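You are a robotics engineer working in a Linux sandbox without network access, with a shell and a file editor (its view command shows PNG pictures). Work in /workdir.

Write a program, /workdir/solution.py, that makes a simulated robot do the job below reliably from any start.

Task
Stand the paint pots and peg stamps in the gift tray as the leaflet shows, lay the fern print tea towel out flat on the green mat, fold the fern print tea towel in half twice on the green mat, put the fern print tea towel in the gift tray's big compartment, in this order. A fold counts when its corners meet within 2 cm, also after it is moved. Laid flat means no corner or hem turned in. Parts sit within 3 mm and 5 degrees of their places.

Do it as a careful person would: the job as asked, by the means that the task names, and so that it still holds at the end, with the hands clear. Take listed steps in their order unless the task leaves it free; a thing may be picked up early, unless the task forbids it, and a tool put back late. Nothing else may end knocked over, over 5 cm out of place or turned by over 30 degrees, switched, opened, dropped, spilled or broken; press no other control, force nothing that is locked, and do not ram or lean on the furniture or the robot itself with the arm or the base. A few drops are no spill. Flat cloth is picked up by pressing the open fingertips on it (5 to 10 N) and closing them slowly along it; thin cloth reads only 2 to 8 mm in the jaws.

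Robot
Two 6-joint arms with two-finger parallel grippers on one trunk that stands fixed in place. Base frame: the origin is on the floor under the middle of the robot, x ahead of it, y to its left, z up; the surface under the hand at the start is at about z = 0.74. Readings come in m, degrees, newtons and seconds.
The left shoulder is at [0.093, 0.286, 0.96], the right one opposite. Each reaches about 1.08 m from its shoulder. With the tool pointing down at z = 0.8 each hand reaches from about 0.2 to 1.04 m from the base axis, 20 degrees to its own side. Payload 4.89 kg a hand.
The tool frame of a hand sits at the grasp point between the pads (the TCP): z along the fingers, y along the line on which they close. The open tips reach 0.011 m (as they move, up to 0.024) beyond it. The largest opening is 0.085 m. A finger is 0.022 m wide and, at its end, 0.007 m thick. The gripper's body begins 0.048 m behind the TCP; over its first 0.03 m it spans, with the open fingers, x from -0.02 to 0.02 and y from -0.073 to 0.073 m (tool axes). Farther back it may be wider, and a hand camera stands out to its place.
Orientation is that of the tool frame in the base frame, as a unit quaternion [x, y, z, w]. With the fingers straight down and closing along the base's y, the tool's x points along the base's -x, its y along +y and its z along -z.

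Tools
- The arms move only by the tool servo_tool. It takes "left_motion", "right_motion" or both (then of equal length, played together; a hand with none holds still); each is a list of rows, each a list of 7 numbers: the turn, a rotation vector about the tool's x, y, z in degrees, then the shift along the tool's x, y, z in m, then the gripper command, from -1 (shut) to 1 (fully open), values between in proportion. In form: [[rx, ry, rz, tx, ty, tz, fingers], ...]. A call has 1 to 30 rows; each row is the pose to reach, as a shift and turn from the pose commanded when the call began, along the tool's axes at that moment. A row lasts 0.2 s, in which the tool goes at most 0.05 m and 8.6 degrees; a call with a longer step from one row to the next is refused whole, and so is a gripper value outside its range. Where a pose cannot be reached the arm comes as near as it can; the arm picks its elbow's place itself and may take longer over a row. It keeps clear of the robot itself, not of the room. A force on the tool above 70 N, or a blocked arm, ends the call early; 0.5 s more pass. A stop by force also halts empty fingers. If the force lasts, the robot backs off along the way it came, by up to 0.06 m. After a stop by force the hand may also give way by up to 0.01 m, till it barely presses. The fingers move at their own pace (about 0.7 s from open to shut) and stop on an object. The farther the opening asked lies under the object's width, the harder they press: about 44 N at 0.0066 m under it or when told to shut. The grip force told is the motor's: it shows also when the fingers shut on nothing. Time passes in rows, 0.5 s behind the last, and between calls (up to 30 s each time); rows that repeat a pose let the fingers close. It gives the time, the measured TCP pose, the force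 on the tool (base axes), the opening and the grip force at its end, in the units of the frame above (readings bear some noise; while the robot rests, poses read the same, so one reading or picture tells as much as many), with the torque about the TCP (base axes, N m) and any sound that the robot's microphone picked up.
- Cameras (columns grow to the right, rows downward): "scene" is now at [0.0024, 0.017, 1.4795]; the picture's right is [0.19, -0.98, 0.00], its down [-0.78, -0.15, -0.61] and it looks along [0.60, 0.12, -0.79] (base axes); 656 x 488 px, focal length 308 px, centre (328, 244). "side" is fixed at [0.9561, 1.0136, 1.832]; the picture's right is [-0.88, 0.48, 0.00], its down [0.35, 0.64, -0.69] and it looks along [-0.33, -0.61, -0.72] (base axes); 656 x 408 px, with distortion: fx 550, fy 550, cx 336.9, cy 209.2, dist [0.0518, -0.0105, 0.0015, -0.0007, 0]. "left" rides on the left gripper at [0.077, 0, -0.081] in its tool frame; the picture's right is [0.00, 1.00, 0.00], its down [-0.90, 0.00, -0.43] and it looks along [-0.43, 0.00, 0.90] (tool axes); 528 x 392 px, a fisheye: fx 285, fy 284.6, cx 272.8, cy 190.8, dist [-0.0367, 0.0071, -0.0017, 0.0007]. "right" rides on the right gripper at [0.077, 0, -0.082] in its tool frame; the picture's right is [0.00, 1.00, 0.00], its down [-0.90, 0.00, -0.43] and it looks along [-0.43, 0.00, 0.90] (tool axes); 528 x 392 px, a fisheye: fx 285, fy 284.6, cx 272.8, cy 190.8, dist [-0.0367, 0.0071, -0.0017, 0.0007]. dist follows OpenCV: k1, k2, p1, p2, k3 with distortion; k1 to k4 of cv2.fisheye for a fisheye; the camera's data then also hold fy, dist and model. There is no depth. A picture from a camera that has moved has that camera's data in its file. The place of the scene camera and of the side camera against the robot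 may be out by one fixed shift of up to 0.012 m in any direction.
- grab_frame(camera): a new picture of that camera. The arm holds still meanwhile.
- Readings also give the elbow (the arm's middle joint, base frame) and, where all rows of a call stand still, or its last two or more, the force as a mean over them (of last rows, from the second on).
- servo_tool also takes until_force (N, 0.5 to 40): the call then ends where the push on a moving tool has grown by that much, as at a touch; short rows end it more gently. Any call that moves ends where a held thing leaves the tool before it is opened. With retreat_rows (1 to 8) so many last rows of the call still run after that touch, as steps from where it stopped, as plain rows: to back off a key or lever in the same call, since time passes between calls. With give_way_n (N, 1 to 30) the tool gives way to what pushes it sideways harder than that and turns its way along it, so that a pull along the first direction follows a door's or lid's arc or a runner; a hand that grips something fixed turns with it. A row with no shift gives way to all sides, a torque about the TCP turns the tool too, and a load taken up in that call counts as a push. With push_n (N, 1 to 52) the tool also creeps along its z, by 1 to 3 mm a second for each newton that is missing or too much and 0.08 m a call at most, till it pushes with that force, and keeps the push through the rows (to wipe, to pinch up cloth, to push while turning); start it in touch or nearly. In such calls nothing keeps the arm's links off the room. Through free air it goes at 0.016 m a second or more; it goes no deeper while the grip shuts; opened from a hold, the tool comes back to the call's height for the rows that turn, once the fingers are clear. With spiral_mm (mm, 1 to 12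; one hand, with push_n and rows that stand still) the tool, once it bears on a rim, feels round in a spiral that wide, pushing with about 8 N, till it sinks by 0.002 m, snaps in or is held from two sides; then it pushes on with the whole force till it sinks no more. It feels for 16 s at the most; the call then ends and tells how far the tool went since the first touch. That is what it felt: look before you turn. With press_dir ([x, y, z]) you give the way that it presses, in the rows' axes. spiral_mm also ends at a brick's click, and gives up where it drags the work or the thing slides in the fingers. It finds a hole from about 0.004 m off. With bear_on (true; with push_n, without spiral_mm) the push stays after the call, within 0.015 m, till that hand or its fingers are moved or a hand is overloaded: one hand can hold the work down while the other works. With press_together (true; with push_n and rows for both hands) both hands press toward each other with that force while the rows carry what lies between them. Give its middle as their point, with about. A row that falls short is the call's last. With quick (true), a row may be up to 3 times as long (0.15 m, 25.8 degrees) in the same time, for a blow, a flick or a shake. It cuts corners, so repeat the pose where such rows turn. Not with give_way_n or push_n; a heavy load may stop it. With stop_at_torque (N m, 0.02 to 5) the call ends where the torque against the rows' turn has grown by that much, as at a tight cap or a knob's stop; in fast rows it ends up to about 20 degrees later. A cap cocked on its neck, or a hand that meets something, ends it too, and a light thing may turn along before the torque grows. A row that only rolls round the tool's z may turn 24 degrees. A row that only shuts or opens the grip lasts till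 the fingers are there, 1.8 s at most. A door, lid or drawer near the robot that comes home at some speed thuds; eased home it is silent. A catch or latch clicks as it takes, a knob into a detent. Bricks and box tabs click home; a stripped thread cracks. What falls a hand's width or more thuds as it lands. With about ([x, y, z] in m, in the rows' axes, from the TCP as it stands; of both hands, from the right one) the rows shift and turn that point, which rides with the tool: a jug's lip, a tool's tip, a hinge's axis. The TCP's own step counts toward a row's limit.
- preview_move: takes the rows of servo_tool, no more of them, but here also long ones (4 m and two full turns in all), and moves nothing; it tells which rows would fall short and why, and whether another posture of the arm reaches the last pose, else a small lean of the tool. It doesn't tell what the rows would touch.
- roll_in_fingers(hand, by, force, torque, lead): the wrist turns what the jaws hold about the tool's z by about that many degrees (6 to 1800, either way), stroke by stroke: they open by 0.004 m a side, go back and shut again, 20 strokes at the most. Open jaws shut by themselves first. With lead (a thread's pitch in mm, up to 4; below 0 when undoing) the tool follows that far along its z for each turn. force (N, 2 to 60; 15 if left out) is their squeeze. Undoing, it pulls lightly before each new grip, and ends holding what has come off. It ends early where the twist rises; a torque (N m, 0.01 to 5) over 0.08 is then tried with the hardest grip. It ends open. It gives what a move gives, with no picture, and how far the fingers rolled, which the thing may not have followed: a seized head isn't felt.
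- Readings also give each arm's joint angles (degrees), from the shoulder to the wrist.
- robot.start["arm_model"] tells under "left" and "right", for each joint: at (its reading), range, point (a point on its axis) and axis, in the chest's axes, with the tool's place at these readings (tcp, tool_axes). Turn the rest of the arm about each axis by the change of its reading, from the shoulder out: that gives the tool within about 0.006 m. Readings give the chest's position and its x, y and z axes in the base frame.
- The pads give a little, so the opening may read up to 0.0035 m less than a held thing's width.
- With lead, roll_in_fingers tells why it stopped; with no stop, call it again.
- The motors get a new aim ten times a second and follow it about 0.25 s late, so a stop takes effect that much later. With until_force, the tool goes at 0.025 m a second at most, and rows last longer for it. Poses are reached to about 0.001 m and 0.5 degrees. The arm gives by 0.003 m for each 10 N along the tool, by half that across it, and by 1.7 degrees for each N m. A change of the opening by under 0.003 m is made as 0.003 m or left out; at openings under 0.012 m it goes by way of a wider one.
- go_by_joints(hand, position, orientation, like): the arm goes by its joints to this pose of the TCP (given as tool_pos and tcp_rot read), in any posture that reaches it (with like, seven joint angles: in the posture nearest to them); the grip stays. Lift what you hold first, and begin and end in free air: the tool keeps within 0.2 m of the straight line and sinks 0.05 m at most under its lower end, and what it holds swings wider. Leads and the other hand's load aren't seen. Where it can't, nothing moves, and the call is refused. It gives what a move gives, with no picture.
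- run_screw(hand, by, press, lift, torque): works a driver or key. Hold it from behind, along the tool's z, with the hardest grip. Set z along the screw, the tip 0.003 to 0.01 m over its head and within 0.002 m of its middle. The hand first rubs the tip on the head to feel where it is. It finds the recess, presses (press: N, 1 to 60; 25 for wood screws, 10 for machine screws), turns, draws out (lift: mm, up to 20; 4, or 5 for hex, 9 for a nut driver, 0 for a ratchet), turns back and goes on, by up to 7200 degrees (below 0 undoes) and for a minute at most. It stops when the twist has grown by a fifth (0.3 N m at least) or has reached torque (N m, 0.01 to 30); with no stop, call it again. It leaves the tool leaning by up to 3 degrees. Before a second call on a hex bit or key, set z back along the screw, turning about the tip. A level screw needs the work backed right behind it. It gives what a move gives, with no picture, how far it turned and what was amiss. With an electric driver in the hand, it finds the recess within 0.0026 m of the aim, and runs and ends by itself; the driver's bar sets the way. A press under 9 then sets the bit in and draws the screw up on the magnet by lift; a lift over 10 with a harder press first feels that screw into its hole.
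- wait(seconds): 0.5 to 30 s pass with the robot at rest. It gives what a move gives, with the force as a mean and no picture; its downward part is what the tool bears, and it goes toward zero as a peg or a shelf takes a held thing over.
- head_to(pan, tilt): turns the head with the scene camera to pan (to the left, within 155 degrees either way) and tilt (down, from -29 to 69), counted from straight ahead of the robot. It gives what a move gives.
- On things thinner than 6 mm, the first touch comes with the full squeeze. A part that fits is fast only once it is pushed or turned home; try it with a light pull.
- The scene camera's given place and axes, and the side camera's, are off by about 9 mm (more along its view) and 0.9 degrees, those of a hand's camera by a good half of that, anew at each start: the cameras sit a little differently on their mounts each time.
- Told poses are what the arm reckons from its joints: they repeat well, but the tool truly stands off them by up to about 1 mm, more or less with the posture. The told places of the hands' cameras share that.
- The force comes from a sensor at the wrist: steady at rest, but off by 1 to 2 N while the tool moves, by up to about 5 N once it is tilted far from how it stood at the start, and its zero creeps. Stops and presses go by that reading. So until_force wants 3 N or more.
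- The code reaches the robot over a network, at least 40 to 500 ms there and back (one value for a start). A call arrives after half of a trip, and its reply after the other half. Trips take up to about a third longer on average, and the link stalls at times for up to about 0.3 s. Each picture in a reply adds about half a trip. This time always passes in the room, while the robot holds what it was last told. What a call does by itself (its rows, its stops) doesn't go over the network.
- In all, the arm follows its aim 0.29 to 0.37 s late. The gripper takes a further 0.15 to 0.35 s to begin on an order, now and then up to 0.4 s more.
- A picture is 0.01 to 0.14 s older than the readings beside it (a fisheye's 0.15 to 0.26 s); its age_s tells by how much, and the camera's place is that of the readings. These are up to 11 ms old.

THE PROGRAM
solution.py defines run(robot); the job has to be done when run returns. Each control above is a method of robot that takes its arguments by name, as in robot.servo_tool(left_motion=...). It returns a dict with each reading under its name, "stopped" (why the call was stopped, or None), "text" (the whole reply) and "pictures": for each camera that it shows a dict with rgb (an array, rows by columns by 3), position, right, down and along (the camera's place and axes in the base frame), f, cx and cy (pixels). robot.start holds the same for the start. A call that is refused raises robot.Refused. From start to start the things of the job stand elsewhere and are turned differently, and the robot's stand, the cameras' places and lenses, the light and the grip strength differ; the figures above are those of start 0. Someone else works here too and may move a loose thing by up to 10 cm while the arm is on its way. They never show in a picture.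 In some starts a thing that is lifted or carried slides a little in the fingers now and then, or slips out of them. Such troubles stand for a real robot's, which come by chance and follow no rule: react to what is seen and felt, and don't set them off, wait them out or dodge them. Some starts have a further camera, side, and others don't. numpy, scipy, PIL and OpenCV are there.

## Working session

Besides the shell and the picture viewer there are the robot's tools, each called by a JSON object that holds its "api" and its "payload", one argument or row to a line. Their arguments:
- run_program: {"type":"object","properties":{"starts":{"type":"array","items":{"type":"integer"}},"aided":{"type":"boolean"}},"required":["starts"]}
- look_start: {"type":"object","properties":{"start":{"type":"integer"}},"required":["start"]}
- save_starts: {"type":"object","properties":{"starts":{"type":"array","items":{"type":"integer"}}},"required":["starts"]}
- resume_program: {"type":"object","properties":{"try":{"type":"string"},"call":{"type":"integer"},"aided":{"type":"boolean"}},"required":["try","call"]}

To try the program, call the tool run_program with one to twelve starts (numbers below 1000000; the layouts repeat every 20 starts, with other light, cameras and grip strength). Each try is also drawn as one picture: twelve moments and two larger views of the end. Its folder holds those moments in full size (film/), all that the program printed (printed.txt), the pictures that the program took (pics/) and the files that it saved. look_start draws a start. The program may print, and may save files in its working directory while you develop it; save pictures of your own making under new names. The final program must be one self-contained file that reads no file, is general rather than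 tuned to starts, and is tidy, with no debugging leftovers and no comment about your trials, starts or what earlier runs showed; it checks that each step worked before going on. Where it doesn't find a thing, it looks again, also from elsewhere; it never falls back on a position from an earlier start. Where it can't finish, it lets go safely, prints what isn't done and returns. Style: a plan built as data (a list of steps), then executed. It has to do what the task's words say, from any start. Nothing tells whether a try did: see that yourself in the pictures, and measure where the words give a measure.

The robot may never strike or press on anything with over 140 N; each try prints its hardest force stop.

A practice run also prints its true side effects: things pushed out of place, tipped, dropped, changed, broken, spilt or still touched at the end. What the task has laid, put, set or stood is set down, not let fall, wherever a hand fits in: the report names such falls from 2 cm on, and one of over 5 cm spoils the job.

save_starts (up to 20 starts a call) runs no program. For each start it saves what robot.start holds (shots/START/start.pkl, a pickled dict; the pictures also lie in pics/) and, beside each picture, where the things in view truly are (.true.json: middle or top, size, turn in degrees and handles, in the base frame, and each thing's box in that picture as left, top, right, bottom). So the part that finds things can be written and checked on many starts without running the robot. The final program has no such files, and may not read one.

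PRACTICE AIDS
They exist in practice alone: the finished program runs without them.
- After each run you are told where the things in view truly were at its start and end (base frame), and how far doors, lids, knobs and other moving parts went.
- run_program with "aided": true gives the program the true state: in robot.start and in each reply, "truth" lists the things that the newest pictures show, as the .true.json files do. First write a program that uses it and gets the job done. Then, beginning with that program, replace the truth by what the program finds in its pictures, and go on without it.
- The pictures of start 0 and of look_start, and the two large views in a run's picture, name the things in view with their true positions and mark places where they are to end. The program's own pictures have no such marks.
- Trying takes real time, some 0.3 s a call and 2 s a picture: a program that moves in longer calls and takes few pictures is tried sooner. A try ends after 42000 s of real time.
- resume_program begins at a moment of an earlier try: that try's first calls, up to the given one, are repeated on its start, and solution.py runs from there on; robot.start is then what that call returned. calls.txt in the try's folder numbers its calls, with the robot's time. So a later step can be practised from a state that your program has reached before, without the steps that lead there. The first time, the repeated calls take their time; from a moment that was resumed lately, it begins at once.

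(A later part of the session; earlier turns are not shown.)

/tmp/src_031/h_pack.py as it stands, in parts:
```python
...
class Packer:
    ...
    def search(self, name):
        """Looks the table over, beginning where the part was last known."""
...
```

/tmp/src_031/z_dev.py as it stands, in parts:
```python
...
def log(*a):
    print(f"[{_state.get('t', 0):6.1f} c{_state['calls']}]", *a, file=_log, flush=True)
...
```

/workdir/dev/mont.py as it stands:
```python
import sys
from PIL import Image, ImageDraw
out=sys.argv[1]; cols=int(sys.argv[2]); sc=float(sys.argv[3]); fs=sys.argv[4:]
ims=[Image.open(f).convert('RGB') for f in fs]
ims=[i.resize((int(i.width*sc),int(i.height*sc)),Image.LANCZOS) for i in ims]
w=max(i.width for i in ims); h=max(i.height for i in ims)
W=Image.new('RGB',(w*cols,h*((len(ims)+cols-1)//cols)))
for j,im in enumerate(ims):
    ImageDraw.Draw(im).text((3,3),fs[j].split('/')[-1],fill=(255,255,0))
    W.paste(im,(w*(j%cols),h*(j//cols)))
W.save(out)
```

{"api": "run_program", "payload": {
  "starts": [0,4,8,6,1,13,18,7,10,16],
  "aided": true
}}

```text
start 0: the program ran to its end; ended at 451 s after 223 calls; force stops 0; side effects: none; picture: runs/032_start0/film.png
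truly, at the start (base frame, m): gift tray middle [0.612, 0.49, 0.754], turned -98.0 degrees; teal fabric paint pot middle [0.612, -0.24, 0.771], turned -87.0 degrees; yellow fabric paint pot middle [0.47, -0.307, 0.771], turned 51.0 degrees; pink fabric paint pot middle [0.711, -0.329, 0.771], turned -5.0 degrees; blue fabric paint pot middle [0.679, -0.273, 0.771], turned -115.0 degrees; green peg stamp middle [0.555, -0.323, 0.771], turned 93.0 degrees; red peg stamp middle [0.611, -0.309, 0.771], turned 152.0 degrees; black peg stamp middle [0.55, -0.244, 0.771], turned 173.0 degrees; fern print tea towel middle [0.574, -0.001, 0.761], its own corners [[0.685, 0.059, 0.75], [0.612, -0.033, 0.741], [0.479, -0.048, 0.741], [0.48, 0.116, 0.744]], 24% lying open; green mat top [0.575, 0.07, 0.74], turned -90.0 degrees; gift tray's big compartment top [0.552, 0.498, 0.745], turned -98.0 degrees; small parts board middle [0.584, -0.282, 0.744], turned -87.0 degrees; gift set leaflet middle [0.902, 0.068, 0.873], turned -89.0 degrees
truly, at the end (base frame, m): gift tray middle [0.612, 0.49, 0.754], turned -98.0 degrees; teal fabric paint pot middle [0.612, -0.24, 0.771], turned -87.0 degrees; yellow fabric paint pot middle [0.47, -0.307, 0.771], turned 51.0 degrees; pink fabric paint pot middle [0.711, -0.329, 0.771], turned -5.0 degrees; blue fabric paint pot middle [0.679, -0.273, 0.771], turned -115.0 degrees; green peg stamp middle [0.555, -0.323, 0.771], turned 93.0 degrees; red peg stamp middle [0.611, -0.309, 0.771], turned 152.0 degrees; black peg stamp middle [0.55, -0.244, 0.771], turned 173.0 degrees; fern print tea towel middle [0.545, 0.502, 0.752], its own corners [[0.643, 0.582, 0.746], [0.589, 0.618, 0.757], [0.632, 0.59, 0.752], [0.634, 0.589, 0.747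]], 26% lying open; green mat top [0.575, 0.07, 0.74], turned -90.0 degrees; gift tray's big compartment top [0.552, 0.498, 0.745], turned -98.0 degrees; small parts board middle [0.584, -0.282, 0.744], turned -87.0 degrees
flat 295.6
ab 8 cd 6 bc 287 da 296 ac 293 bd 290
the corners of the fold don't meet
ab 45 cd 9 bc 14 da 29 ac 34 bd 17
ab 66 cd 5 bc 52 da 11 ac 15 bd 54
t 450.5 real 2643

start 4: the program ran to its end; ended at 468 s after 245 calls; force stops 0; side effects: none; picture: runs/032_start4/film.png
truly, at the start (base frame, m): gift tray middle [0.587, 0.496, 0.754], turned -75.0 degrees; teal fabric paint pot middle [0.572, -0.236, 0.771], turned -7.0 degrees; yellow fabric paint pot middle [0.462, -0.217, 0.771], turned -4.0 degrees; pink fabric paint pot middle [0.615, -0.414, 0.758], turned -3.0 degrees; blue fabric paint pot middle [0.68, -0.33, 0.771], turned -90.0 degrees; green peg stamp middle [0.564, -0.349, 0.771], turned -86.0 degrees; red peg stamp middle [0.68, -0.25, 0.771], turned 130.0 degrees; black peg stamp middle [0.611, -0.308, 0.771], turned -166.0 degrees; fern print tea towel middle [0.616, 0.024, 0.76], its own corners [[0.723, 0.07, 0.748], [0.658, -0.019, 0.741], [0.546, -0.062, 0.741], [0.553, 0.159, 0.741]], 24% lying open; green mat top [0.575, 0.07, 0.74], turned -90.0 degrees; gift tray's big compartment top [0.529, 0.48, 0.745], turned -75.0 degrees; small parts board middle [0.585, -0.29, 0.744], turned -90.0 degrees
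truly, at the end (base frame, m): gift tray middle [0.587, 0.496, 0.754], turned -75.0 degrees; teal fabric paint pot middle [0.572, -0.236, 0.771], turned -7.0 degrees; yellow fabric paint pot middle [0.462, -0.217, 0.771], turned -4.0 degrees; pink fabric paint pot middle [0.615, -0.414, 0.758], turned -3.0 degrees; blue fabric paint pot middle [0.68, -0.33, 0.771], turned -90.0 degrees; green peg stamp middle [0.564, -0.349, 0.771], turned -86.0 degrees; red peg stamp middle [0.68, -0.25, 0.771], turned 130.0 degrees; black peg stamp middle [0.611, -0.308, 0.771], turned -166.0 degrees; fern print tea towel middle [0.579, 0.082, 0.742], its own corners [[0.713, -0.144, 0.741], [0.676, 0.26, 0.741], [0.452, 0.307, 0.741], [0.448, -0.102, 0.759]], 95% lying open; green mat top [0.575, 0.07, 0.74], turned -90.0 degrees; gift tray's big compartment top [0.529, 0.481, 0.745], turned -75.0 degrees; small parts board middle [0.585, -0.29, 0.744], turned -90.0 degrees; gift set leaflet middle [0.93, 0.107, 0.873], turned -89.0 degrees
the towel isn't in the fingers; looking again
the towel doesn't lie flat
t 467.6 real 3007

start 8: the program ran to its end; ended at 317 s after 172 calls; force stops 0; side effects: none; picture: runs/032_start8/film.png
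truly, at the start (base frame, m): gift tray middle [0.841, 0.408, 0.754], turned 87.0 degrees; teal fabric paint pot middle [0.815, -0.35, 0.771], turned -90.0 degrees; yellow fabric paint pot middle [0.676, -0.521, 0.758], turned 177.0 degrees; pink fabric paint pot middle [0.611, -0.338, 0.758], turned -92.0 degrees; blue fabric paint pot middle [0.848, -0.469, 0.771], turned 28.0 degrees; green peg stamp middle [0.789, -0.444, 0.771], turned 111.0 degrees; red peg stamp middle [0.88, -0.35, 0.771], turned 130.0 degrees; black peg stamp middle [0.748, -0.339, 0.771], turned 160.0 degrees; fern print tea towel middle [0.756, -0.104, 0.759], its own corners [[0.861, -0.022, 0.758], [0.814, -0.134, 0.741], [0.706, -0.188, 0.741], [0.668, 0.026, 0.741]], 31% lying open; green mat top [0.775, -0.03, 0.74], turned -90.0 degrees; gift tray's big compartment top [0.901, 0.405, 0.745], turned 87.0 degrees; small parts board middle [0.785, -0.39, 0.744], turned -90.0 degrees
truly, at the end (base frame, m): gift tray middle [0.841, 0.408, 0.754], turned 87.0 degrees; teal fabric paint pot middle [0.815, -0.35, 0.771], turned -90.0 degrees; yellow fabric paint pot middle [0.676, -0.521, 0.758], turned 177.0 degrees; pink fabric paint pot middle [0.611, -0.338, 0.758], turned -92.0 degrees; blue fabric paint pot middle [0.848, -0.469, 0.771], turned 28.0 degrees; green peg stamp middle [0.789, -0.444, 0.771], turned 111.0 degrees; red peg stamp middle [0.88, -0.35, 0.771], turned 130.0 degrees; black peg stamp middle [0.748, -0.339, 0.771], turned 160.0 degrees; fern print tea towel middle [0.775, -0.041, 0.748], its own corners [[0.629, -0.034, 0.741], [0.631, -0.023, 0.741], [0.909, -0.014, 0.741], [0.923, -0.053, 0.741]], 26% lying open; green mat top [0.775, -0.03, 0.74],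 turned -90.0 degrees; gift tray's big compartment top [0.901, 0.405, 0.745], turned 87.0 degrees; small parts board middle [0.785, -0.39, 0.744], turned -90.0 degrees; gift set leaflet middle [1.13, -0.016, 0.873], turned -91.0 degrees
flat 265.8
a hand didn't get there with the towel
ab 11 cd 41 bc 278 da 295 ac 281 bd 294
the towel isn't where it was
ab 11 cd 41 bc 278 da 295 ac 281 bd 294
the towel isn't where it was
t 316.9 real 1702

start 6: the program ran to its end; ended at 533 s after 260 calls; force stops 0; side effects: gift towel is still touched; picture: runs/032_start6/film.png
truly, at the start (base frame, m): gift tray middle [0.829, 0.452, 0.754], turned -99.0 degrees; teal fabric paint pot middle [0.787, -0.298, 0.771], turned -89.0 degrees; yellow fabric paint pot middle [0.723, -0.286, 0.771], turned -81.0 degrees; pink fabric paint pot middle [0.607, -0.313, 0.758], turned 93.0 degrees; blue fabric paint pot middle [0.88, -0.38, 0.771], turned -90.0 degrees; green peg stamp middle [0.817, -0.364, 0.771], turned 75.0 degrees; red peg stamp middle [0.88, -0.3, 0.771], turned 130.0 degrees; black peg stamp middle [0.765, -0.36, 0.771], turned -113.0 degrees; fern print tea towel middle [0.816, -0.026, 0.76], its own corners [[0.923, 0.02, 0.748], [0.858, -0.069, 0.741], [0.746, -0.112, 0.741], [0.753, 0.109, 0.741]], 24% lying open; green mat top [0.775, 0.02, 0.74], turned -90.0 degrees; gift tray's big compartment top [0.77, 0.462, 0.745], turned -99.0 degrees; small parts board middle [0.785, -0.34, 0.744], turned -90.0 degrees
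truly, at the end (base frame, m): gift tray middle [0.829, 0.452, 0.754], turned -99.0 degrees; teal fabric paint pot middle [0.787, -0.298, 0.771], turned -89.0 degrees; yellow fabric paint pot middle [0.723, -0.286, 0.771], turned -81.0 degrees; pink fabric paint pot middle [0.607, -0.313, 0.758], turned 93.0 degrees; blue fabric paint pot middle [0.88, -0.38, 0.771], turned -90.0 degrees; green peg stamp middle [0.817, -0.364, 0.771], turned 75.0 degrees; red peg stamp middle [0.88, -0.3, 0.771], turned 130.0 degrees; black peg stamp middle [0.765, -0.36, 0.771], turned -113.0 degrees; fern print tea towel middle [0.811, 0.021, 0.744], its own corners [[0.884, -0.167, 0.752], [0.884, 0.224, 0.743], [0.683, 0.236, 0.745], [0.684, -0.195, 0.754]], 81% lying open; green mat top [0.775, 0.02, 0.74], turned -90.0 degrees; gift tray's big compartment top [0.77, 0.462, 0.745], turned -99.0 degrees; small parts board middle [0.785, -0.34, 0.744], turned -90.0 degrees; gift set leaflet middle [1.111, -0.015, 0.873], turned -88.0 degrees
the towel isn't in the fingers; looking again
the towel doesn't lie flat
t 532.7 real 3132

start 1: the program ran to its end; ended at 505 s after 247 calls; force stops 0; side effects: gift towel is still touched; picture: runs/032_start1/film.png
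truly, at the start (base frame, m): gift tray middle [0.741, 0.354, 0.754], turned -82.0 degrees; teal fabric paint pot middle [0.872, -0.479, 0.771], turned -79.0 degrees; yellow fabric paint pot middle [0.606, -0.507, 0.758], turned 84.0 degrees; pink fabric paint pot middle [0.614, -0.401, 0.758], turned -90.0 degrees; blue fabric paint pot middle [0.802, -0.499, 0.771], turned 179.0 degrees; green peg stamp middle [0.753, -0.48, 0.771], turned 90.0 degrees; red peg stamp middle [0.877, -0.412, 0.771], turned -120.0 degrees; black peg stamp middle [0.776, -0.392, 0.771], turned -137.0 degrees; fern print tea towel middle [0.816, -0.126, 0.76], its own corners [[0.923, -0.08, 0.748], [0.858, -0.169, 0.741], [0.746, -0.212, 0.741], [0.753, 0.009, 0.741]], 24% lying open; green mat top [0.775, -0.08, 0.74], turned -90.0 degrees; gift tray's big compartment top [0.682, 0.346, 0.745], turned -82.0 degrees; small parts board middle [0.785, -0.44, 0.744], turned -90.0 degrees
truly, at the end (base frame, m): gift tray middle [0.741, 0.354, 0.754], turned -82.0 degrees; teal fabric paint pot middle [0.872, -0.479, 0.771], turned -79.0 degrees; yellow fabric paint pot middle [0.606, -0.507, 0.758], turned 84.0 degrees; pink fabric paint pot middle [0.614, -0.401, 0.758], turned -90.0 degrees; blue fabric paint pot middle [0.802, -0.499, 0.771], turned 179.0 degrees; green peg stamp middle [0.753, -0.48, 0.771], turned 90.0 degrees; red peg stamp middle [0.877, -0.412, 0.771], turned -120.0 degrees; black peg stamp middle [0.776, -0.392, 0.771], turned -137.0 degrees; fern print tea towel middle [0.671, -0.034, 0.753], its own corners [[0.909, -0.044, 0.743], [0.564, 0.127, 0.83], [0.506, 0.011, 0.641], [0.798, -0.145, 0.745]], 60% lying open; green mat top [0.775, -0.08, 0.74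], turned -90.0 degrees; gift tray's big compartment top [0.682, 0.346, 0.745], turned -82.0 degrees; small parts board middle [0.785, -0.44, 0.744], turned -90.0 degrees
the towel isn't in the fingers; looking again
the towel doesn't lie flat
t 504.6 real 3139

start 13: the program ran to its end; ended at 446 s after 253 calls; force stops 0; side effects: none; picture: runs/032_start13/film.png
truly, at the start (base frame, m): gift tray middle [0.581, 0.391, 0.754], turned -178.0 degrees; teal fabric paint pot middle [0.615, -0.35, 0.771], turned -90.0 degrees; yellow fabric paint pot middle [0.467, -0.427, 0.771], turned -171.0 degrees; pink fabric paint pot middle [0.409, -0.327, 0.758], turned 93.0 degrees; blue fabric paint pot middle [0.634, -0.424, 0.771], turned -102.0 degrees; green peg stamp middle [0.553, -0.43, 0.771], turned 90.0 degrees; red peg stamp middle [0.68, -0.35, 0.771], turned 130.0 degrees; black peg stamp middle [0.553, -0.35, 0.771], turned 170.0 degrees; fern print tea towel middle [0.616, -0.076, 0.76], its own corners [[0.723, -0.03, 0.748], [0.658, -0.119, 0.741], [0.546, -0.162, 0.741], [0.553, 0.059, 0.741]], 24% lying open; green mat top [0.575, -0.03, 0.74], turned -90.0 degrees; gift tray's big compartment top [0.579, 0.451, 0.745], turned -178.0 degrees; small parts board middle [0.585, -0.39, 0.744], turned -90.0 degrees; gift set leaflet middle [0.9, -0.067, 0.873], turned -95.0 degrees
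truly, at the end (base frame, m): gift tray middle [0.581, 0.391, 0.754], turned -178.0 degrees; teal fabric paint pot middle [0.615, -0.35, 0.771], turned -90.0 degrees; yellow fabric paint pot middle [0.467, -0.427, 0.771], turned -171.0 degrees; pink fabric paint pot middle [0.409, -0.327, 0.758], turned 93.0 degrees; blue fabric paint pot middle [0.634, -0.424, 0.771], turned -102.0 degrees; green peg stamp middle [0.553, -0.43, 0.771], turned 90.0 degrees; red peg stamp middle [0.68, -0.35, 0.771], turned 130.0 degrees; black peg stamp middle [0.553, -0.35, 0.771], turned 170.0 degrees; fern print tea towel middle [0.631, 0.467, 0.761], its own corners [[0.71, 0.453, 0.741], [0.742, 0.408, 0.747], [0.695, 0.413, 0.746], [0.699, 0.436, 0.746]], 27% lying open; green mat top [0.575, -0.03, 0.74], turned -90.0 degrees; gift tray's big compartment top [0.579, 0.451, 0.745], turned -178.0 degrees; small parts board middle [0.585, -0.39, 0.744], turned -90.0 degrees
flat 309.5
ab 11 cd 6 bc 294 da 296 ac 298 bd 292
the corners of the fold don't meet
ab 53 cd 7 bc 26 da 32 ac 37 bd 24
ab 56 cd 23 bc 47 da 21 ac 43 bd 51
t 446.0 real 2520

start 18: the program ran to its end; ended at 444 s after 230 calls; force stops 0; side effects: gift towel is still touched; picture: runs/032_start18/film.png
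truly, at the start (base frame, m): gift tray middle [0.708, 0.36, 0.754], turned -86.0 degrees; teal fabric paint pot middle [0.715, -0.4, 0.771], turned -90.0 degrees; yellow fabric paint pot middle [0.598, -0.47, 0.771], turned -37.0 degrees; pink fabric paint pot middle [0.511, -0.397, 0.758], turned -92.0 degrees; blue fabric paint pot middle [0.718, -0.452, 0.771], turned 87.0 degrees; green peg stamp middle [0.691, -0.508, 0.771], turned -92.0 degrees; red peg stamp middle [0.78, -0.4, 0.771], turned 130.0 degrees; black peg stamp middle [0.653, -0.4, 0.771], turned 170.0 degrees; fern print tea towel middle [0.67, -0.13, 0.759], its own corners [[0.783, -0.069, 0.755], [0.721, -0.169, 0.741], [0.631, -0.229, 0.741], [0.614, -0.003, 0.741]], 26% lying open; green mat top [0.675, -0.08, 0.74], turned -90.0 degrees; gift tray's big compartment top [0.649, 0.356, 0.745], turned -86.0 degrees; small parts board middle [0.685, -0.44, 0.744], turned -90.0 degrees
truly, at the end (base frame, m): gift tray middle [0.708, 0.36, 0.754], turned -86.0 degrees; teal fabric paint pot middle [0.715, -0.4, 0.771], turned -90.0 degrees; yellow fabric paint pot middle [0.598, -0.47, 0.771], turned -37.0 degrees; pink fabric paint pot middle [0.511, -0.397, 0.758], turned -92.0 degrees; blue fabric paint pot middle [0.718, -0.452, 0.771], turned 87.0 degrees; green peg stamp middle [0.691, -0.508, 0.771], turned -92.0 degrees; red peg stamp middle [0.78, -0.4, 0.771], turned 130.0 degrees; black peg stamp middle [0.653, -0.4, 0.771], turned 170.0 degrees; fern print tea towel middle [0.754, -0.086, 0.75], its own corners [[0.692, 0.002, 0.745], [0.757, -0.314, 0.754], [0.61, -0.181, 0.741], [0.759, 0.15, 0.756]], 38% lying open; green mat top [0.675, -0.08, 0.74], turned -90.0 degrees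; gift tray's big compartment top [0.649, 0.356, 0.745], turned -86.0 degrees; small parts board middle [0.685, -0.44, 0.744], turned -90.0 degrees; gift set leaflet middle [1.02, -0.034, 0.873], turned -82.0 degrees
the towel isn't in the fingers; looking again
the towel doesn't lie flat
t 444.1 real 3008

start 7: the program ran to its end; ended at 434 s after 221 calls; force stops 0; side effects: none; picture: runs/032_start7/film.png
truly, at the start (base frame, m): gift tray middle [0.734, 0.566, 0.754], turned 127.0 degrees; teal fabric paint pot middle [0.715, -0.302, 0.771], turned -99.0 degrees; yellow fabric paint pot middle [0.58, -0.334, 0.771], turned -135.0 degrees; pink fabric paint pot middle [0.577, -0.232, 0.771], turned -84.0 degrees; blue fabric paint pot middle [0.761, -0.367, 0.771], turned 17.0 degrees; green peg stamp middle [0.657, -0.354, 0.771], turned -16.0 degrees; red peg stamp middle [0.761, -0.235, 0.771], turned -138.0 degrees; black peg stamp middle [0.656, -0.263, 0.771], turned 1.0 degrees; fern print tea towel middle [0.668, 0.006, 0.758], its own corners [[0.771, 0.07, 0.753], [0.707, -0.028, 0.741], [0.635, -0.099, 0.741], [0.66, 0.118, 0.765]], 26% lying open; green mat top [0.675, 0.07, 0.74], turned -90.0 degrees; gift tray's big compartment top [0.782, 0.601, 0.745], turned 127.0 degrees; small parts board middle [0.685, -0.29, 0.744], turned -90.0 degrees
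truly, at the end (base frame, m): gift tray middle [0.734, 0.566, 0.754], turned 127.0 degrees; teal fabric paint pot middle [0.715, -0.302, 0.771], turned -99.0 degrees; yellow fabric paint pot middle [0.58, -0.334, 0.771], turned -135.0 degrees; pink fabric paint pot middle [0.577, -0.232, 0.771], turned -84.0 degrees; blue fabric paint pot middle [0.761, -0.367, 0.771], turned 17.0 degrees; green peg stamp middle [0.657, -0.354, 0.771], turned -16.0 degrees; red peg stamp middle [0.761, -0.235, 0.771], turned -138.0 degrees; black peg stamp middle [0.656, -0.263, 0.771], turned 1.0 degrees; fern print tea towel middle [0.794, 0.608, 0.752], its own corners [[0.797, 0.482, 0.749], [0.806, 0.526, 0.766], [0.837, 0.488, 0.755], [0.796, 0.486, 0.746]], 25% lying open; green mat top [0.675, 0.07, 0.74], turned -90.0 degrees; gift tray's big compartment top [0.782, 0.601, 0.745], turned 127.0 degrees; small parts board middle [0.685, -0.29, 0.744], turned -90.0 degrees
flat 281.4
ab 19 cd 9 bc 284 da 291 ac 296 bd 278
ab 28 cd 33 bc 23 da 6 ac 35 bd 25
ab 48 cd 42 bc 50 da 5 ac 41 bd 46
t 432.9 real 2555

start 10: the program ran to its end; ended at 634 s after 295 calls; force stops 0; side effects: none; picture: runs/032_start10/film.png
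truly, at the start (base frame, m): gift tray middle [0.739, 0.5, 0.754], turned 75.0 degrees; teal fabric paint pot middle [0.663, -0.291, 0.771], turned -103.0 degrees; yellow fabric paint pot middle [0.514, -0.197, 0.758], turned -167.0 degrees; pink fabric paint pot middle [0.456, -0.307, 0.758], turned 104.0 degrees; blue fabric paint pot middle [0.722, -0.367, 0.771], turned -60.0 degrees; green peg stamp middle [0.61, -0.352, 0.771], turned 98.0 degrees; red peg stamp middle [0.729, -0.295, 0.771], turned -90.0 degrees; black peg stamp middle [0.6, -0.272, 0.771], turned 178.0 degrees; fern print tea towel middle [0.666, 0.024, 0.76], its own corners [[0.773, 0.07, 0.748], [0.708, -0.019, 0.741], [0.596, -0.062, 0.741], [0.603, 0.159, 0.741]], 24% lying open; green mat top [0.625, 0.07, 0.74], turned -90.0 degrees; gift tray's big compartment top [0.797, 0.485, 0.745], turned 75.0 degrees; small parts board middle [0.637, -0.308, 0.744], turned -82.0 degrees
truly, at the end (base frame, m): gift tray middle [0.739, 0.5, 0.754], turned 75.0 degrees; teal fabric paint pot middle [0.663, -0.291, 0.771], turned -103.0 degrees; yellow fabric paint pot middle [0.514, -0.197, 0.758], turned -167.0 degrees; pink fabric paint pot middle [0.456, -0.307, 0.758], turned 104.0 degrees; blue fabric paint pot middle [0.722, -0.367, 0.771], turned -60.0 degrees; green peg stamp middle [0.61, -0.352, 0.771], turned 98.0 degrees; red peg stamp middle [0.729, -0.295, 0.771], turned -90.0 degrees; black peg stamp middle [0.6, -0.272, 0.771], turned 178.0 degrees; fern print tea towel middle [0.791, 0.478, 0.753], its own corners [[0.798, 0.356, 0.763], [0.821, 0.36, 0.748], [0.871, 0.393, 0.771], [0.844, 0.371, 0.748]], 27% lying open; green mat top [0.625, 0.07, 0.74], turned -90.0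 degrees; gift tray's big compartment top [0.797, 0.485, 0.745], turned 75.0 degrees; small parts board middle [0.637, -0.308, 0.744], turned -82.0 degrees; gift set leaflet middle [0.978, 0.102, 0.873], turned -93.0 degrees
flat 473.5
ab 10 cd 11 bc 297 da 292 ac 299 bd 290
the corners of the fold don't meet
ab 21 cd 36 bc 40 da 30 ac 61 bd 15
ab 28 cd 42 bc 64 da 51 ac 82 bd 25
t 633.2 real 3406

start 16: the program ran to its end; ended at 199 s after 121 calls; force stops 0; side effects: gift towel is still touched; picture: runs/032_start16/film.png
truly, at the start (base frame, m): gift tray middle [0.744, 0.445, 0.754], turned 140.0 degrees; teal fabric paint pot middle [0.715, -0.35, 0.771], turned -90.0 degrees; yellow fabric paint pot middle [0.624, -0.426, 0.771], turned -98.0 degrees; pink fabric paint pot middle [0.509, -0.315, 0.758], turned 94.0 degrees; blue fabric paint pot middle [0.753, -0.445, 0.771], turned -170.0 degrees; green peg stamp middle [0.693, -0.436, 0.771], turned 154.0 degrees; red peg stamp middle [0.78, -0.35, 0.771], turned 130.0 degrees; black peg stamp middle [0.654, -0.334, 0.771], turned 167.0 degrees; fern print tea towel middle [0.716, -0.076, 0.76], its own corners [[0.823, -0.03, 0.748], [0.758, -0.119, 0.741], [0.646, -0.162, 0.741], [0.653, 0.059, 0.741]], 24% lying open; green mat top [0.675, -0.03, 0.74], turned -90.0 degrees; gift tray's big compartment top [0.783, 0.491, 0.745], turned 140.0 degrees; small parts board middle [0.685, -0.39, 0.744], turned -90.0 degrees
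truly, at the end (base frame, m): gift tray middle [0.744, 0.445, 0.754], turned 140.0 degrees; teal fabric paint pot middle [0.715, -0.35, 0.771], turned -90.0 degrees; yellow fabric paint pot middle [0.624, -0.426, 0.771], turned -98.0 degrees; pink fabric paint pot middle [0.509, -0.315, 0.758], turned 94.0 degrees; blue fabric paint pot middle [0.753, -0.445, 0.771], turned -170.0 degrees; green peg stamp middle [0.693, -0.436, 0.771], turned 154.0 degrees; red peg stamp middle [0.78, -0.35, 0.771], turned 130.0 degrees; black peg stamp middle [0.654, -0.334, 0.771], turned 167.0 degrees; fern print tea towel middle [0.445, 0.158, 0.652], its own corners [[0.423, 0.201, 0.429], [0.419, 0.199, 0.727], [0.495, 0.164, 0.741], [0.421, 0.137, 0.464]], 11% lying open; green mat top [0.675, -0.03, 0.74], turned -90.0 degrees; gift tray's big compartment top [0.783, 0.491, 0.745], turned 140.0 degrees; gift set leaflet middle [0.993, -0.071, 0.873], turned -94.0 degrees
the towel isn't to be seen; looking again
the towel isn't to be seen; looking again
the towel isn't to be seen; looking again
the towel isn't to be seen; looking again
the towel isn't to be seen; looking again
the towel isn't to be seen; looking again
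the towel isn't to be seen; looking again
the towel doesn't lie flat
t 198.3 real 1400
```

```bash
cd /workdir; cat > dev/ts.sh <<'EOF'
#!/bin/bash
# very short towel log: one line per outline
for d in "$@"; do echo "== $d"; python - $d <<'PY'
import re,sys
line=''
for l in open(sys.argv[1]+'/log.txt'):
    c=re.match(r'\[ *[\d.]+ (c\d+)\] *(.*)',l)
    if not c: continue
    n,t=c.groups()
    m=re.match(r'(o\d\d) area ([\d.]+)',t)
    if m:
        print(line); s=re.search(r'sides \[(.*)\]',t); line=f'{n} {m[1]} {m[2]}'+(' ('+s[1].replace(',','')+')' if s and float(m[2])>.85 else '')
    elif t.startswith('take'): line+=' HEM' if 'hem' in t else ''
    elif t.startswith('pinch'):
        m=re.match(r'pinch (\w).* w ([\d.]+) took \d+ ?(\w?) ?(\[.*\])?',t); line+=f" {m[1].upper()}{float(m[2])*1000:.1f}{m[3]}{(m[4] or '').replace(', ',',')}"
    elif t.startswith('stretch'): line+=' s'+t.split()[3][2:]
    elif t.startswith('lay_out') : line+=' lay'+t.split('(')[1].split(',')[0]
    elif t.startswith('CHECK'): line+=' !'+t[6:30]
    elif t.startswith('trail ('): line+=' trail'
    elif t.startswith('put_down'): line+=' put'
    elif t.startswith('flat? True'): line+=' FLAT'
    elif t.startswith('FOLD'): line+=' '+t[:100]
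print(line)
PY
done
EOF
chmod +x dev/ts.sh; dev/ts.sh runs/032_start{0,4,8,6,1,13,18,7,10,16} | grep -v '^$'
```

```text
== runs/032_start0
c20 o01 0.23 L2.5d[-4,23,-12] trail
c35 o02 0.35 R2.5b[12,-16,2] s419 lay1
c60 o03 0.42 HEM L2.5c[12,13,2] s190 lay-1
c85 o04 0.73 HEM R2.9d[-7,-12,1] s383 lay1
c112 o05 0.98 (434 271 433 291) HEM L2.5b[13,15,1] R2.5a[15,-12,1] s347 lay-1
c141 o06 0.98 (432 285 434 285) FLAT R2.5c[-18,198,0] L2.5a[22,-197,2] s276
c169 o07 0.50 FOLD ab 8 cd 6 bc 287 da 296 ac 293 bd 290 [215.9 218.5 297.8 297.8] [3.  0.4 4.6 5.9] [0.1 0.2] [ 0 L4.7b[23,-114,1] R5.1b[-192,114,1] s173 lay-1
c198 o08 0.27 put FOLD ab 45 cd 9 bc 14 da 29 ac 34 bd 17 [146.3 171.2 204.6 228.5] [14.7  0.3 16.2  9.1] [0.1 0.2] [  L4.4a[-91,132,9]
== runs/032_start4
c20 o01 0.24 L3.5d[-3,16,1] trail
c35 o02 0.38 HEM R4.5c[5,12,3] s207 lay-1
c60 o03 0.35 HEM L2.5a[72,85,82] s313 lay-1
c87 o04 0.50 L2.5a[-9,11,2] trail
c102 o05 0.34 HEM !the towel isn't in the f R0.0b[15,-34,-11]
c118 o06 0.34 R2.5c[19,-9,1] s460 lay1
c143 o07 0.56 HEM L2.7b[14,12,0] s219 lay-1
c168 o08 0.75 HEM R2.5a[-9,-13,2] s383 lay1
c195 o09 0.97 (428 269 411 266) HEM L2.5c[10,13,1] R2.7d[-22,0,-16] s346 lay-1
c224 o10 0.96 (425 224 402 265) HEM L2.5b[26,8,1] R2.7a[-9,-13,1] s350 lay1
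== runs/032_start8
c20 o01 0.31 L2.7d[-6,12,2] trail
c35 o02 0.49 R2.7b[-9,-12,1] s498 lay1
c60 o03 0.57 HEM L2.7c[12,12,2] s247 lay-1
c85 o04 0.78 HEM R4.8d[-6,-15,4] s386 lay1
c112 o05 0.97 (435 274 409 290) HEM L2.7b[11,13,1] R1.7a[9,-11,2] s363 lay-1
c141 o06 1.00 (422 286 430 289) FLAT R4.1c[-10,197,4] L2.7a[14,-197,-1] s272 !a hand didn't get there  put FOLD ab 11 cd 41 bc 278 da 295 ac 281 bd 294 [294.5 295.5 431.3 437.6] [5.1 5.8 7.9 3.8] [ 0.1 -0.2] L70.0b[-195,-129,88] R39.4c[15,23,59] put FOLD ab 11 cd 41 bc 278 da 295 ac 281 bd 294 [294.5 295.5 431.3 437.6] [5.1 5.8 7.9 3.8] [ 0.1 -0.2] L65.3a[153,173,60]
== runs/032_start6
c20 o01 0.24 L3.5d[-1,16,2] trail
c35 o02 0.37 HEM R2.8b[-10,-13,2] s423 lay1
c60 o03 0.53 HEM L2.4c[10,12,2] s245 lay-1
c85 o04 0.71 HEM R2.8d[-7,-12,5] s382 lay1
c112 o05 0.99 (434 276 430 292) HEM L2.8b[10,13,1] R2.4a[13,-11,1] s346 lay-1
c141 o06 0.91 (433 231 433 229) HEM L2.8c[18,12,2] R1.8d[20,-15,2] s363 lay1
c170 o07 0.91 (435 238 430 226) HEM L2.4b[11,13,1] R2.4a[9,-10,2] s346 lay-1
c199 o08 0.91 (430 233 431 225) HEM !the towel isn't in the f L1.0c[19,4,2] R3.2d[27,-11,2]
c217 o09 0.85 L2.8b[12,12,2] s469 lay1
c242 o10 0.53 R2.4a[13,-13,2] s346 lay1
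== runs/032_start1
c20 o01 0.24 L3.6d[2,38,-6] trail
c35 o02 0.35 R2.4b[-17,-9,1] s422 lay1
c60 o03 0.59 HEM L2.8c[9,12,2] s221 lay-1
c85 o04 0.66 HEM R2.8d[-10,-12,2] s381 lay1
c112 o05 0.99 (435 267 430 297) HEM L2.4b[9,10,1] R2.4a[12,-7,2] !the towel isn't in the f put
c138 o06 0.13 L3.6d[-10,9,5] trail
c153 o07 0.24 R3.6b[-3,0,-20] s308 lay1
c178 o08 0.49 L2.8a[12,10,2] s364 lay1
c203 o09 0.81 R2.4c[12,-12,1] s467 lay1
c228 o10 0.52 HEM L2.8b[14,12,1] s216 lay-1
== runs/032_start13
c20 o01 0.24 L2.7d[2,39,-5] trail
c35 o02 0.38 R2.7b[-14,-14,2] s418 lay1
c60 o03 0.57 HEM L2.4c[9,12,1] s243 lay-1
c85 o04 0.82 HEM R2.7d[-10,-13,2] s384 lay1
c112 o05 0.99 (435 272 430 293) HEM L2.7b[10,13,2] R2.1a[10,-11,2] s354 lay-1
c141 o06 0.98 (432 287 434 276) HEM L2.7c[-10,12,1] R2.7d[-7,-14,3] s347 lay1
c170 o07 1.01 (434 290 432 288) FLAT R3.3d[-13,-198,0] L2.4a[15,-199,-4] s272
c199 o08 0.51 FOLD ab 11 cd 6 bc 294 da 296 ac 298 bd 292 [217.7 219.6 299.8 300. ] [2.5 0.9 4.9 5.7] [0.1 0.2] [  L3.6b[16,-115,0] R4.5d[-186,-118,3] s172 lay-1
c228 o09 0.27 put FOLD ab 53 cd 7 bc 26 da 32 ac 37 bd 24 [144.5 171.  206.3 231.4] [12.   1.  12.9  9.8] [0.1 0.2] [  L12.3a[-93,121,8]
== runs/032_start18
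c20 o01 0.25 L2.4d[-10,13,1] trail
c35 o02 0.39 HEM R2.0b[-20,-32,2] s426 lay1
c60 o03 0.54 HEM L3.1d[40,33,2] s382 lay1
c87 o04 0.54 R2.4c[9,-12,2] trail
c103 o05 0.36 HEM L3.7d[25,-5,2] s314 lay1
c130 o06 0.71 L2.7d[11,12,1] trail
c145 o07 0.34 HEM R7.5c[26,-14,-32] s440 lay1
c171 o08 0.21 L6.1d[-2,10,4] s388 lay1
c196 o09 0.26 R2.7b[8,-13,1] s437 lay1
c221 o10 0.37 !the towel isn't in the f L0.0a[8,46,-2]
== runs/032_start7
c20 o01 0.26 R8.4d[-42,57,-31] trail
c36 o02 0.31 HEM L2.8c[-6,-5,2] s251 lay1
c61 o03 0.60 R2.8a[12,-11,2] s447 lay1
c86 o04 0.57 HEM L2.8d[10,13,1] s219 lay-1
c111 o05 0.73 HEM R2.8c[-8,-13,2] s382 lay1
c138 o06 0.99 (424 280 420 285) FLAT L2.8d[-11,191,0] R2.8b[7,-187,-10] s265
c167 o07 0.51 FOLD ab 19 cd 9 bc 284 da 291 ac 296 bd 278 [218.  218.6 297.1 300.2] [7.9 3.7 2.4 6.7] [-0.2 -0.2]  L4.3b[-184,-102,-10] R3.7b[10,103,-10] s175 lay1
c196 o08 0.27 FOLD ab 28 cd 33 bc 23 da 6 ac 35 bd 25 [152.3 162.  206.  232.6] [13.3  5.8  9.4  3.1] [-0.2 -0.2]  L6.8b[58,-131,-5]
== runs/032_start10
c20 o01 0.24 L3.6d[0,36,-5] trail
c35 o02 0.35 HEM R2.9a[-27,28,2] s343 lay-1
c62 o03 0.72 L2.9d[-9,12,2] trail
c77 o04 0.42 R2.9b[-11,-12,1] s493 lay1
c102 o05 0.57 HEM L2.9c[10,12,2] s245 lay-1
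c127 o06 0.76 HEM R2.3d[-7,-10,2] s393 lay1
c154 o07 0.97 (433 275 427 292) HEM L2.3b[12,12,2] R2.1a[11,-9,2] s353 lay-1
c183 o08 0.96 (427 288 433 265) HEM L2.3c[-14,10,1] R2.3d[-6,-8,2] s362 lay1
c212 o09 0.99 (433 291 431 282) FLAT L2.3c[-23,196,0] R2.9b[6,199,1] s272
c241 o10 0.51 FOLD ab 10 cd 11 bc 297 da 292 ac 299 bd 290 [215.5 219.3 300.7 302.6] [4.5 6.8 1.9 3.7] [ 0.2 -0.2] L6.0b[-186,-116,2] R3.6d[22,-114,-1] s174 lay-1
c270 o11 0.28 put FOLD ab 21 cd 36 bc 40 da 30 ac 61 bd 15 [152.2 182.9 200.8 229.9] [10.3 16.   0.7  8.6] [ 0.2 -0.2] L3.9b[-61,-152,10]
== runs/032_start16
c20 o01 0.24 L3.6d[-4,24,2] trail
c35 o02 0.40 HEM R3.6a[63,58,0] s265 lay1
c60 o03 0.41 HEM L2.5b[-41,-66,2] s251 lay-1
```

```bash
cd /workdir; python dev/mont.py dev/m.png 8 0.42 runs/032_start4/o0[2-9].png runs/032_start6/o0[2-9].png runs/032_start1/o0[2-9].png runs/032_start18/o0[2-9].png runs/032_start10/o0[2-9].png runs/032_start16/o0[2-4].png runs/032_start0/o0[2-6].png
```

```text
(no output)
```

View /workdir/dev/m.png

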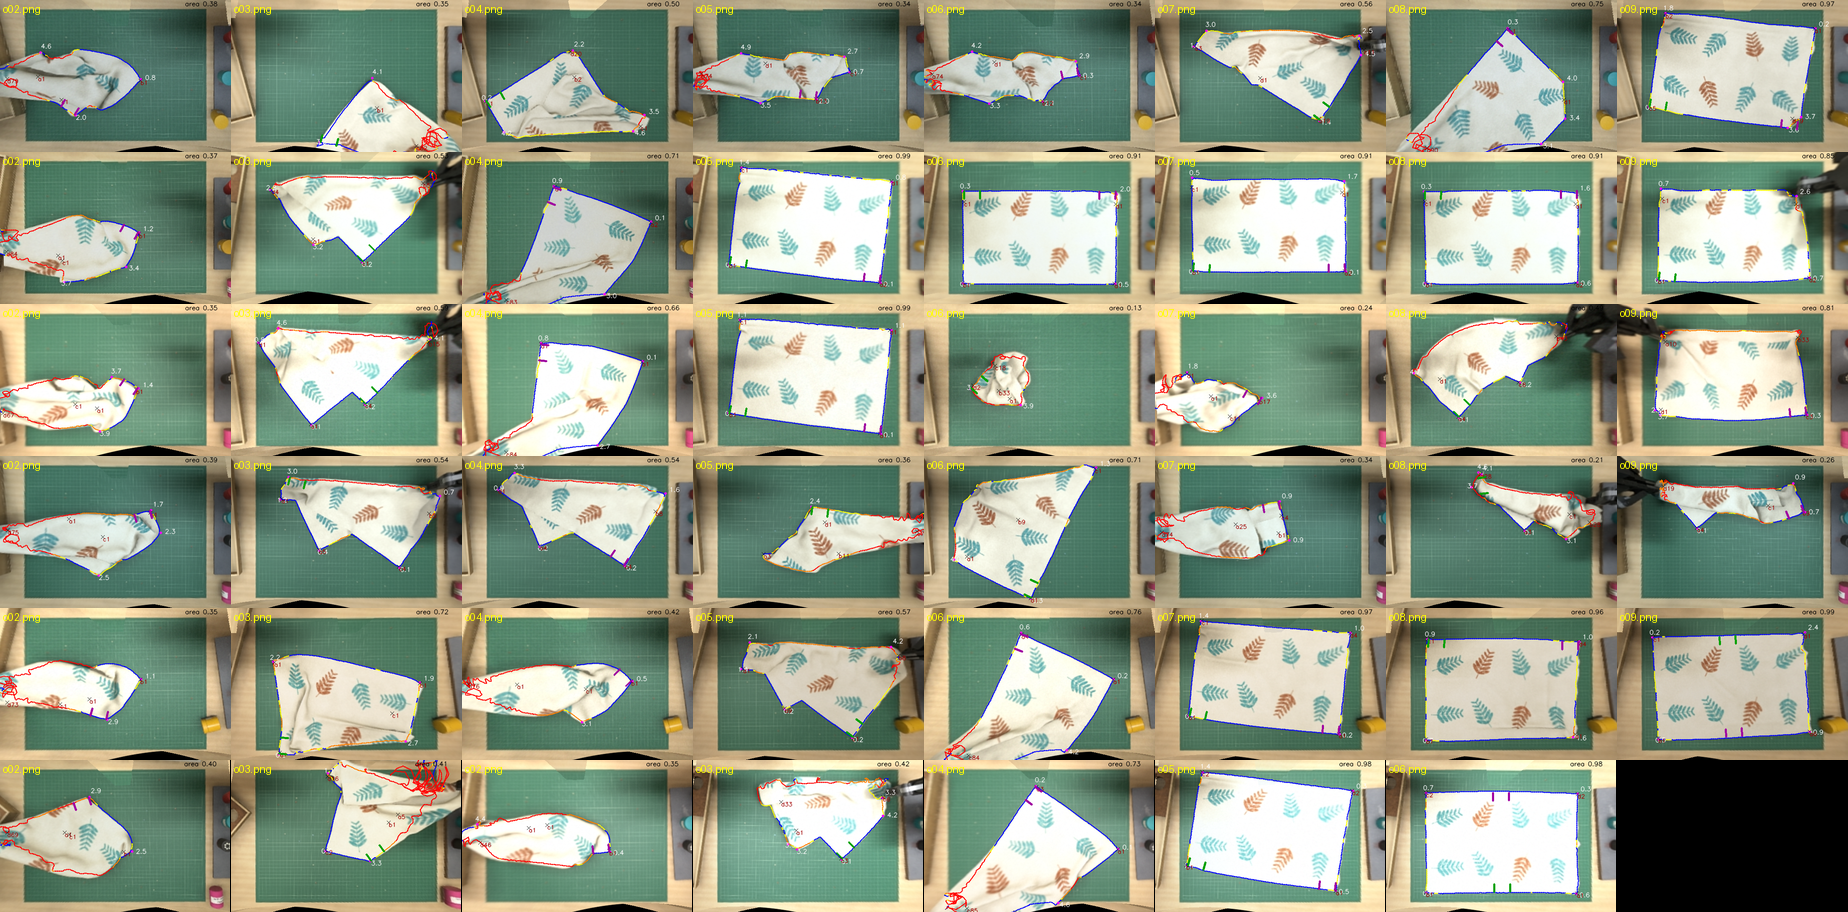

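```bash
cd /workdir; python dev/mont.py dev/m.png 4 0.85 runs/032_start0/o07.png runs/032_start13/o08.png runs/032_start7/o07.png runs/032_start10/o10.png runs/032_start0/o08.png runs/032_start13/o09.png runs/032_start7/o08.png runs/032_start10/o11.png; python - <<'EOF'
from PIL import Image
im=Image.open('/workdir/dev/m.png'); w,h=im.width//4,im.height//2
W=Image.new('RGB',(4*int(w*.62),2*int(h*.85)))
for j in range(2):
  for i in range(4): W.paste(im.crop((i*w+int(w*.14),j*h+int(h*.1),i*w+int(w*.76),j*h+int(h*.95))),(i*int(w*.62),j*int(h*.85)))
W.save('/workdir/dev/m.png')
EOF
grep -n "o0[78] \|pinch\|stretch\|stop" runs/032_start0/log.txt | tail -14 | cut -c1-230; grep -n "stop\|CHECK" runs/032_start8/log.txt | tail -3 | cut -c1-400
```

```text
68:[ 256.6 c121] pinch left [490.5 261. ] yaw -15 tilt 0 w 0.0025 took 21 b [13, 15, 1]
69:[ 256.6 c121] pinch right [433.6 -73.3] yaw -6 tilt 0 w 0.0025 took 21 a [15, -12, 1]
70:[ 264.5 c124]    stop: stopped in row 8 (right hand): touch  ([0.5739, 0.245, 1.2065], [-0.3, -2.7, 0.3], 0.0025) ([0.5748, -0.1053, 1.2082], [0.4, 3.0, -0.2], 0.0029)
71:[ 265.6 c126] stretch 0.326 -> 0.347 of 0.505 [0.0025, 0.0029] ['b [11, 9, 14]', 'a [14, 0, 15]']
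84:[ 315.7 c150] pinch right [688.7  71. ] yaw 1 tilt 0 w 0.0025 took 20 c [-18, 198, 0]
85:[ 315.7 c150] pinch left [426.6  66.6] yaw 1 tilt 0 w 0.0025 took 20 a [22, -197, 2]
86:[ 321.5 c154] stretch 0.262 -> 0.276 of 0.277 [0.0025, 0.0025] ['a [11, -8, 201]', 'c [-4, 3, 203]']
90:[ 348.2 c169] o07 area 0.50 [0.6, 1.1, 1.4, 1.5] [301. 220.] T [[408, 106, 741], [414, 111, 741], [701, 115, 745], [704, 112, 741]] open 0.51 top 0.753 sides [8, 287, 6, 296]
97:[ 371.0 c178] pinch left [556.3  90.8] yaw -89 tilt 0 w 0.0047 took 23 b [23, -114, 1]
98:[ 371.0 c178] pinch right [560.  -80.3] yaw 91 tilt 0 w 0.0051 took 23 b [-192, 114, 1]
99:[ 375.7 c181]    stop: stopped in row 3 (left hand): touch  ([0.5578, 0.0934, 0.9071], [-0.4, -2.3, -0.4], 0.0044) ([0.5581, -0.0832, 0.9078], [0.6, 2.4, -0.8], 0.0036)
100:[ 376.8 c183] stretch 0.172 -> 0.173 of 0.185 [0.0044, 0.0036] ['c [21, 10, 115]', 'd [-184, -5, 122]']
105:[ 404.4 c198] o08 area 0.27 [1.2, 1.9, 4.1, 4.6] [222. 172.] T [[610, 216, 741], [571, 239, 744], [585, 239, 747], [587, 233, 741]] open 0.27 top 0.77 sides [45, 14, 9, 29]
114:[ 423.4 c209] pinch left [520.2  83.8] yaw -2 tilt 3 w 0.0044 took 13 a [-91, 132, 9]
70:[ 237.5 c124]    stop: stopped in row 10 (right hand): touch  ([0.7204, 0.153, 1.207], [-0.3, -1.8, 0.0], 0.0027) ([0.7194, -0.2134, 1.2075], [-0.2, 1.9, -0.7], 0.0017)
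86:[ 289.0 c153]    stop: stopped in row 4 (right hand): touch  ([0.6244, -0.0241, 0.9873], [1.8, -0.7, -0.6], 0.0027) ([0.8926, -0.0256, 0.9892], [-3.6, -0.2, -0.5], 0.0027)
88:[ 291.2 c156]    CHECK a hand didn't get there with the towel {'left': (0.0027, [626.0, 2.0, 988.0]), 'right': (0.0027, [891.0, -12.0, 989.0])} fell short
```

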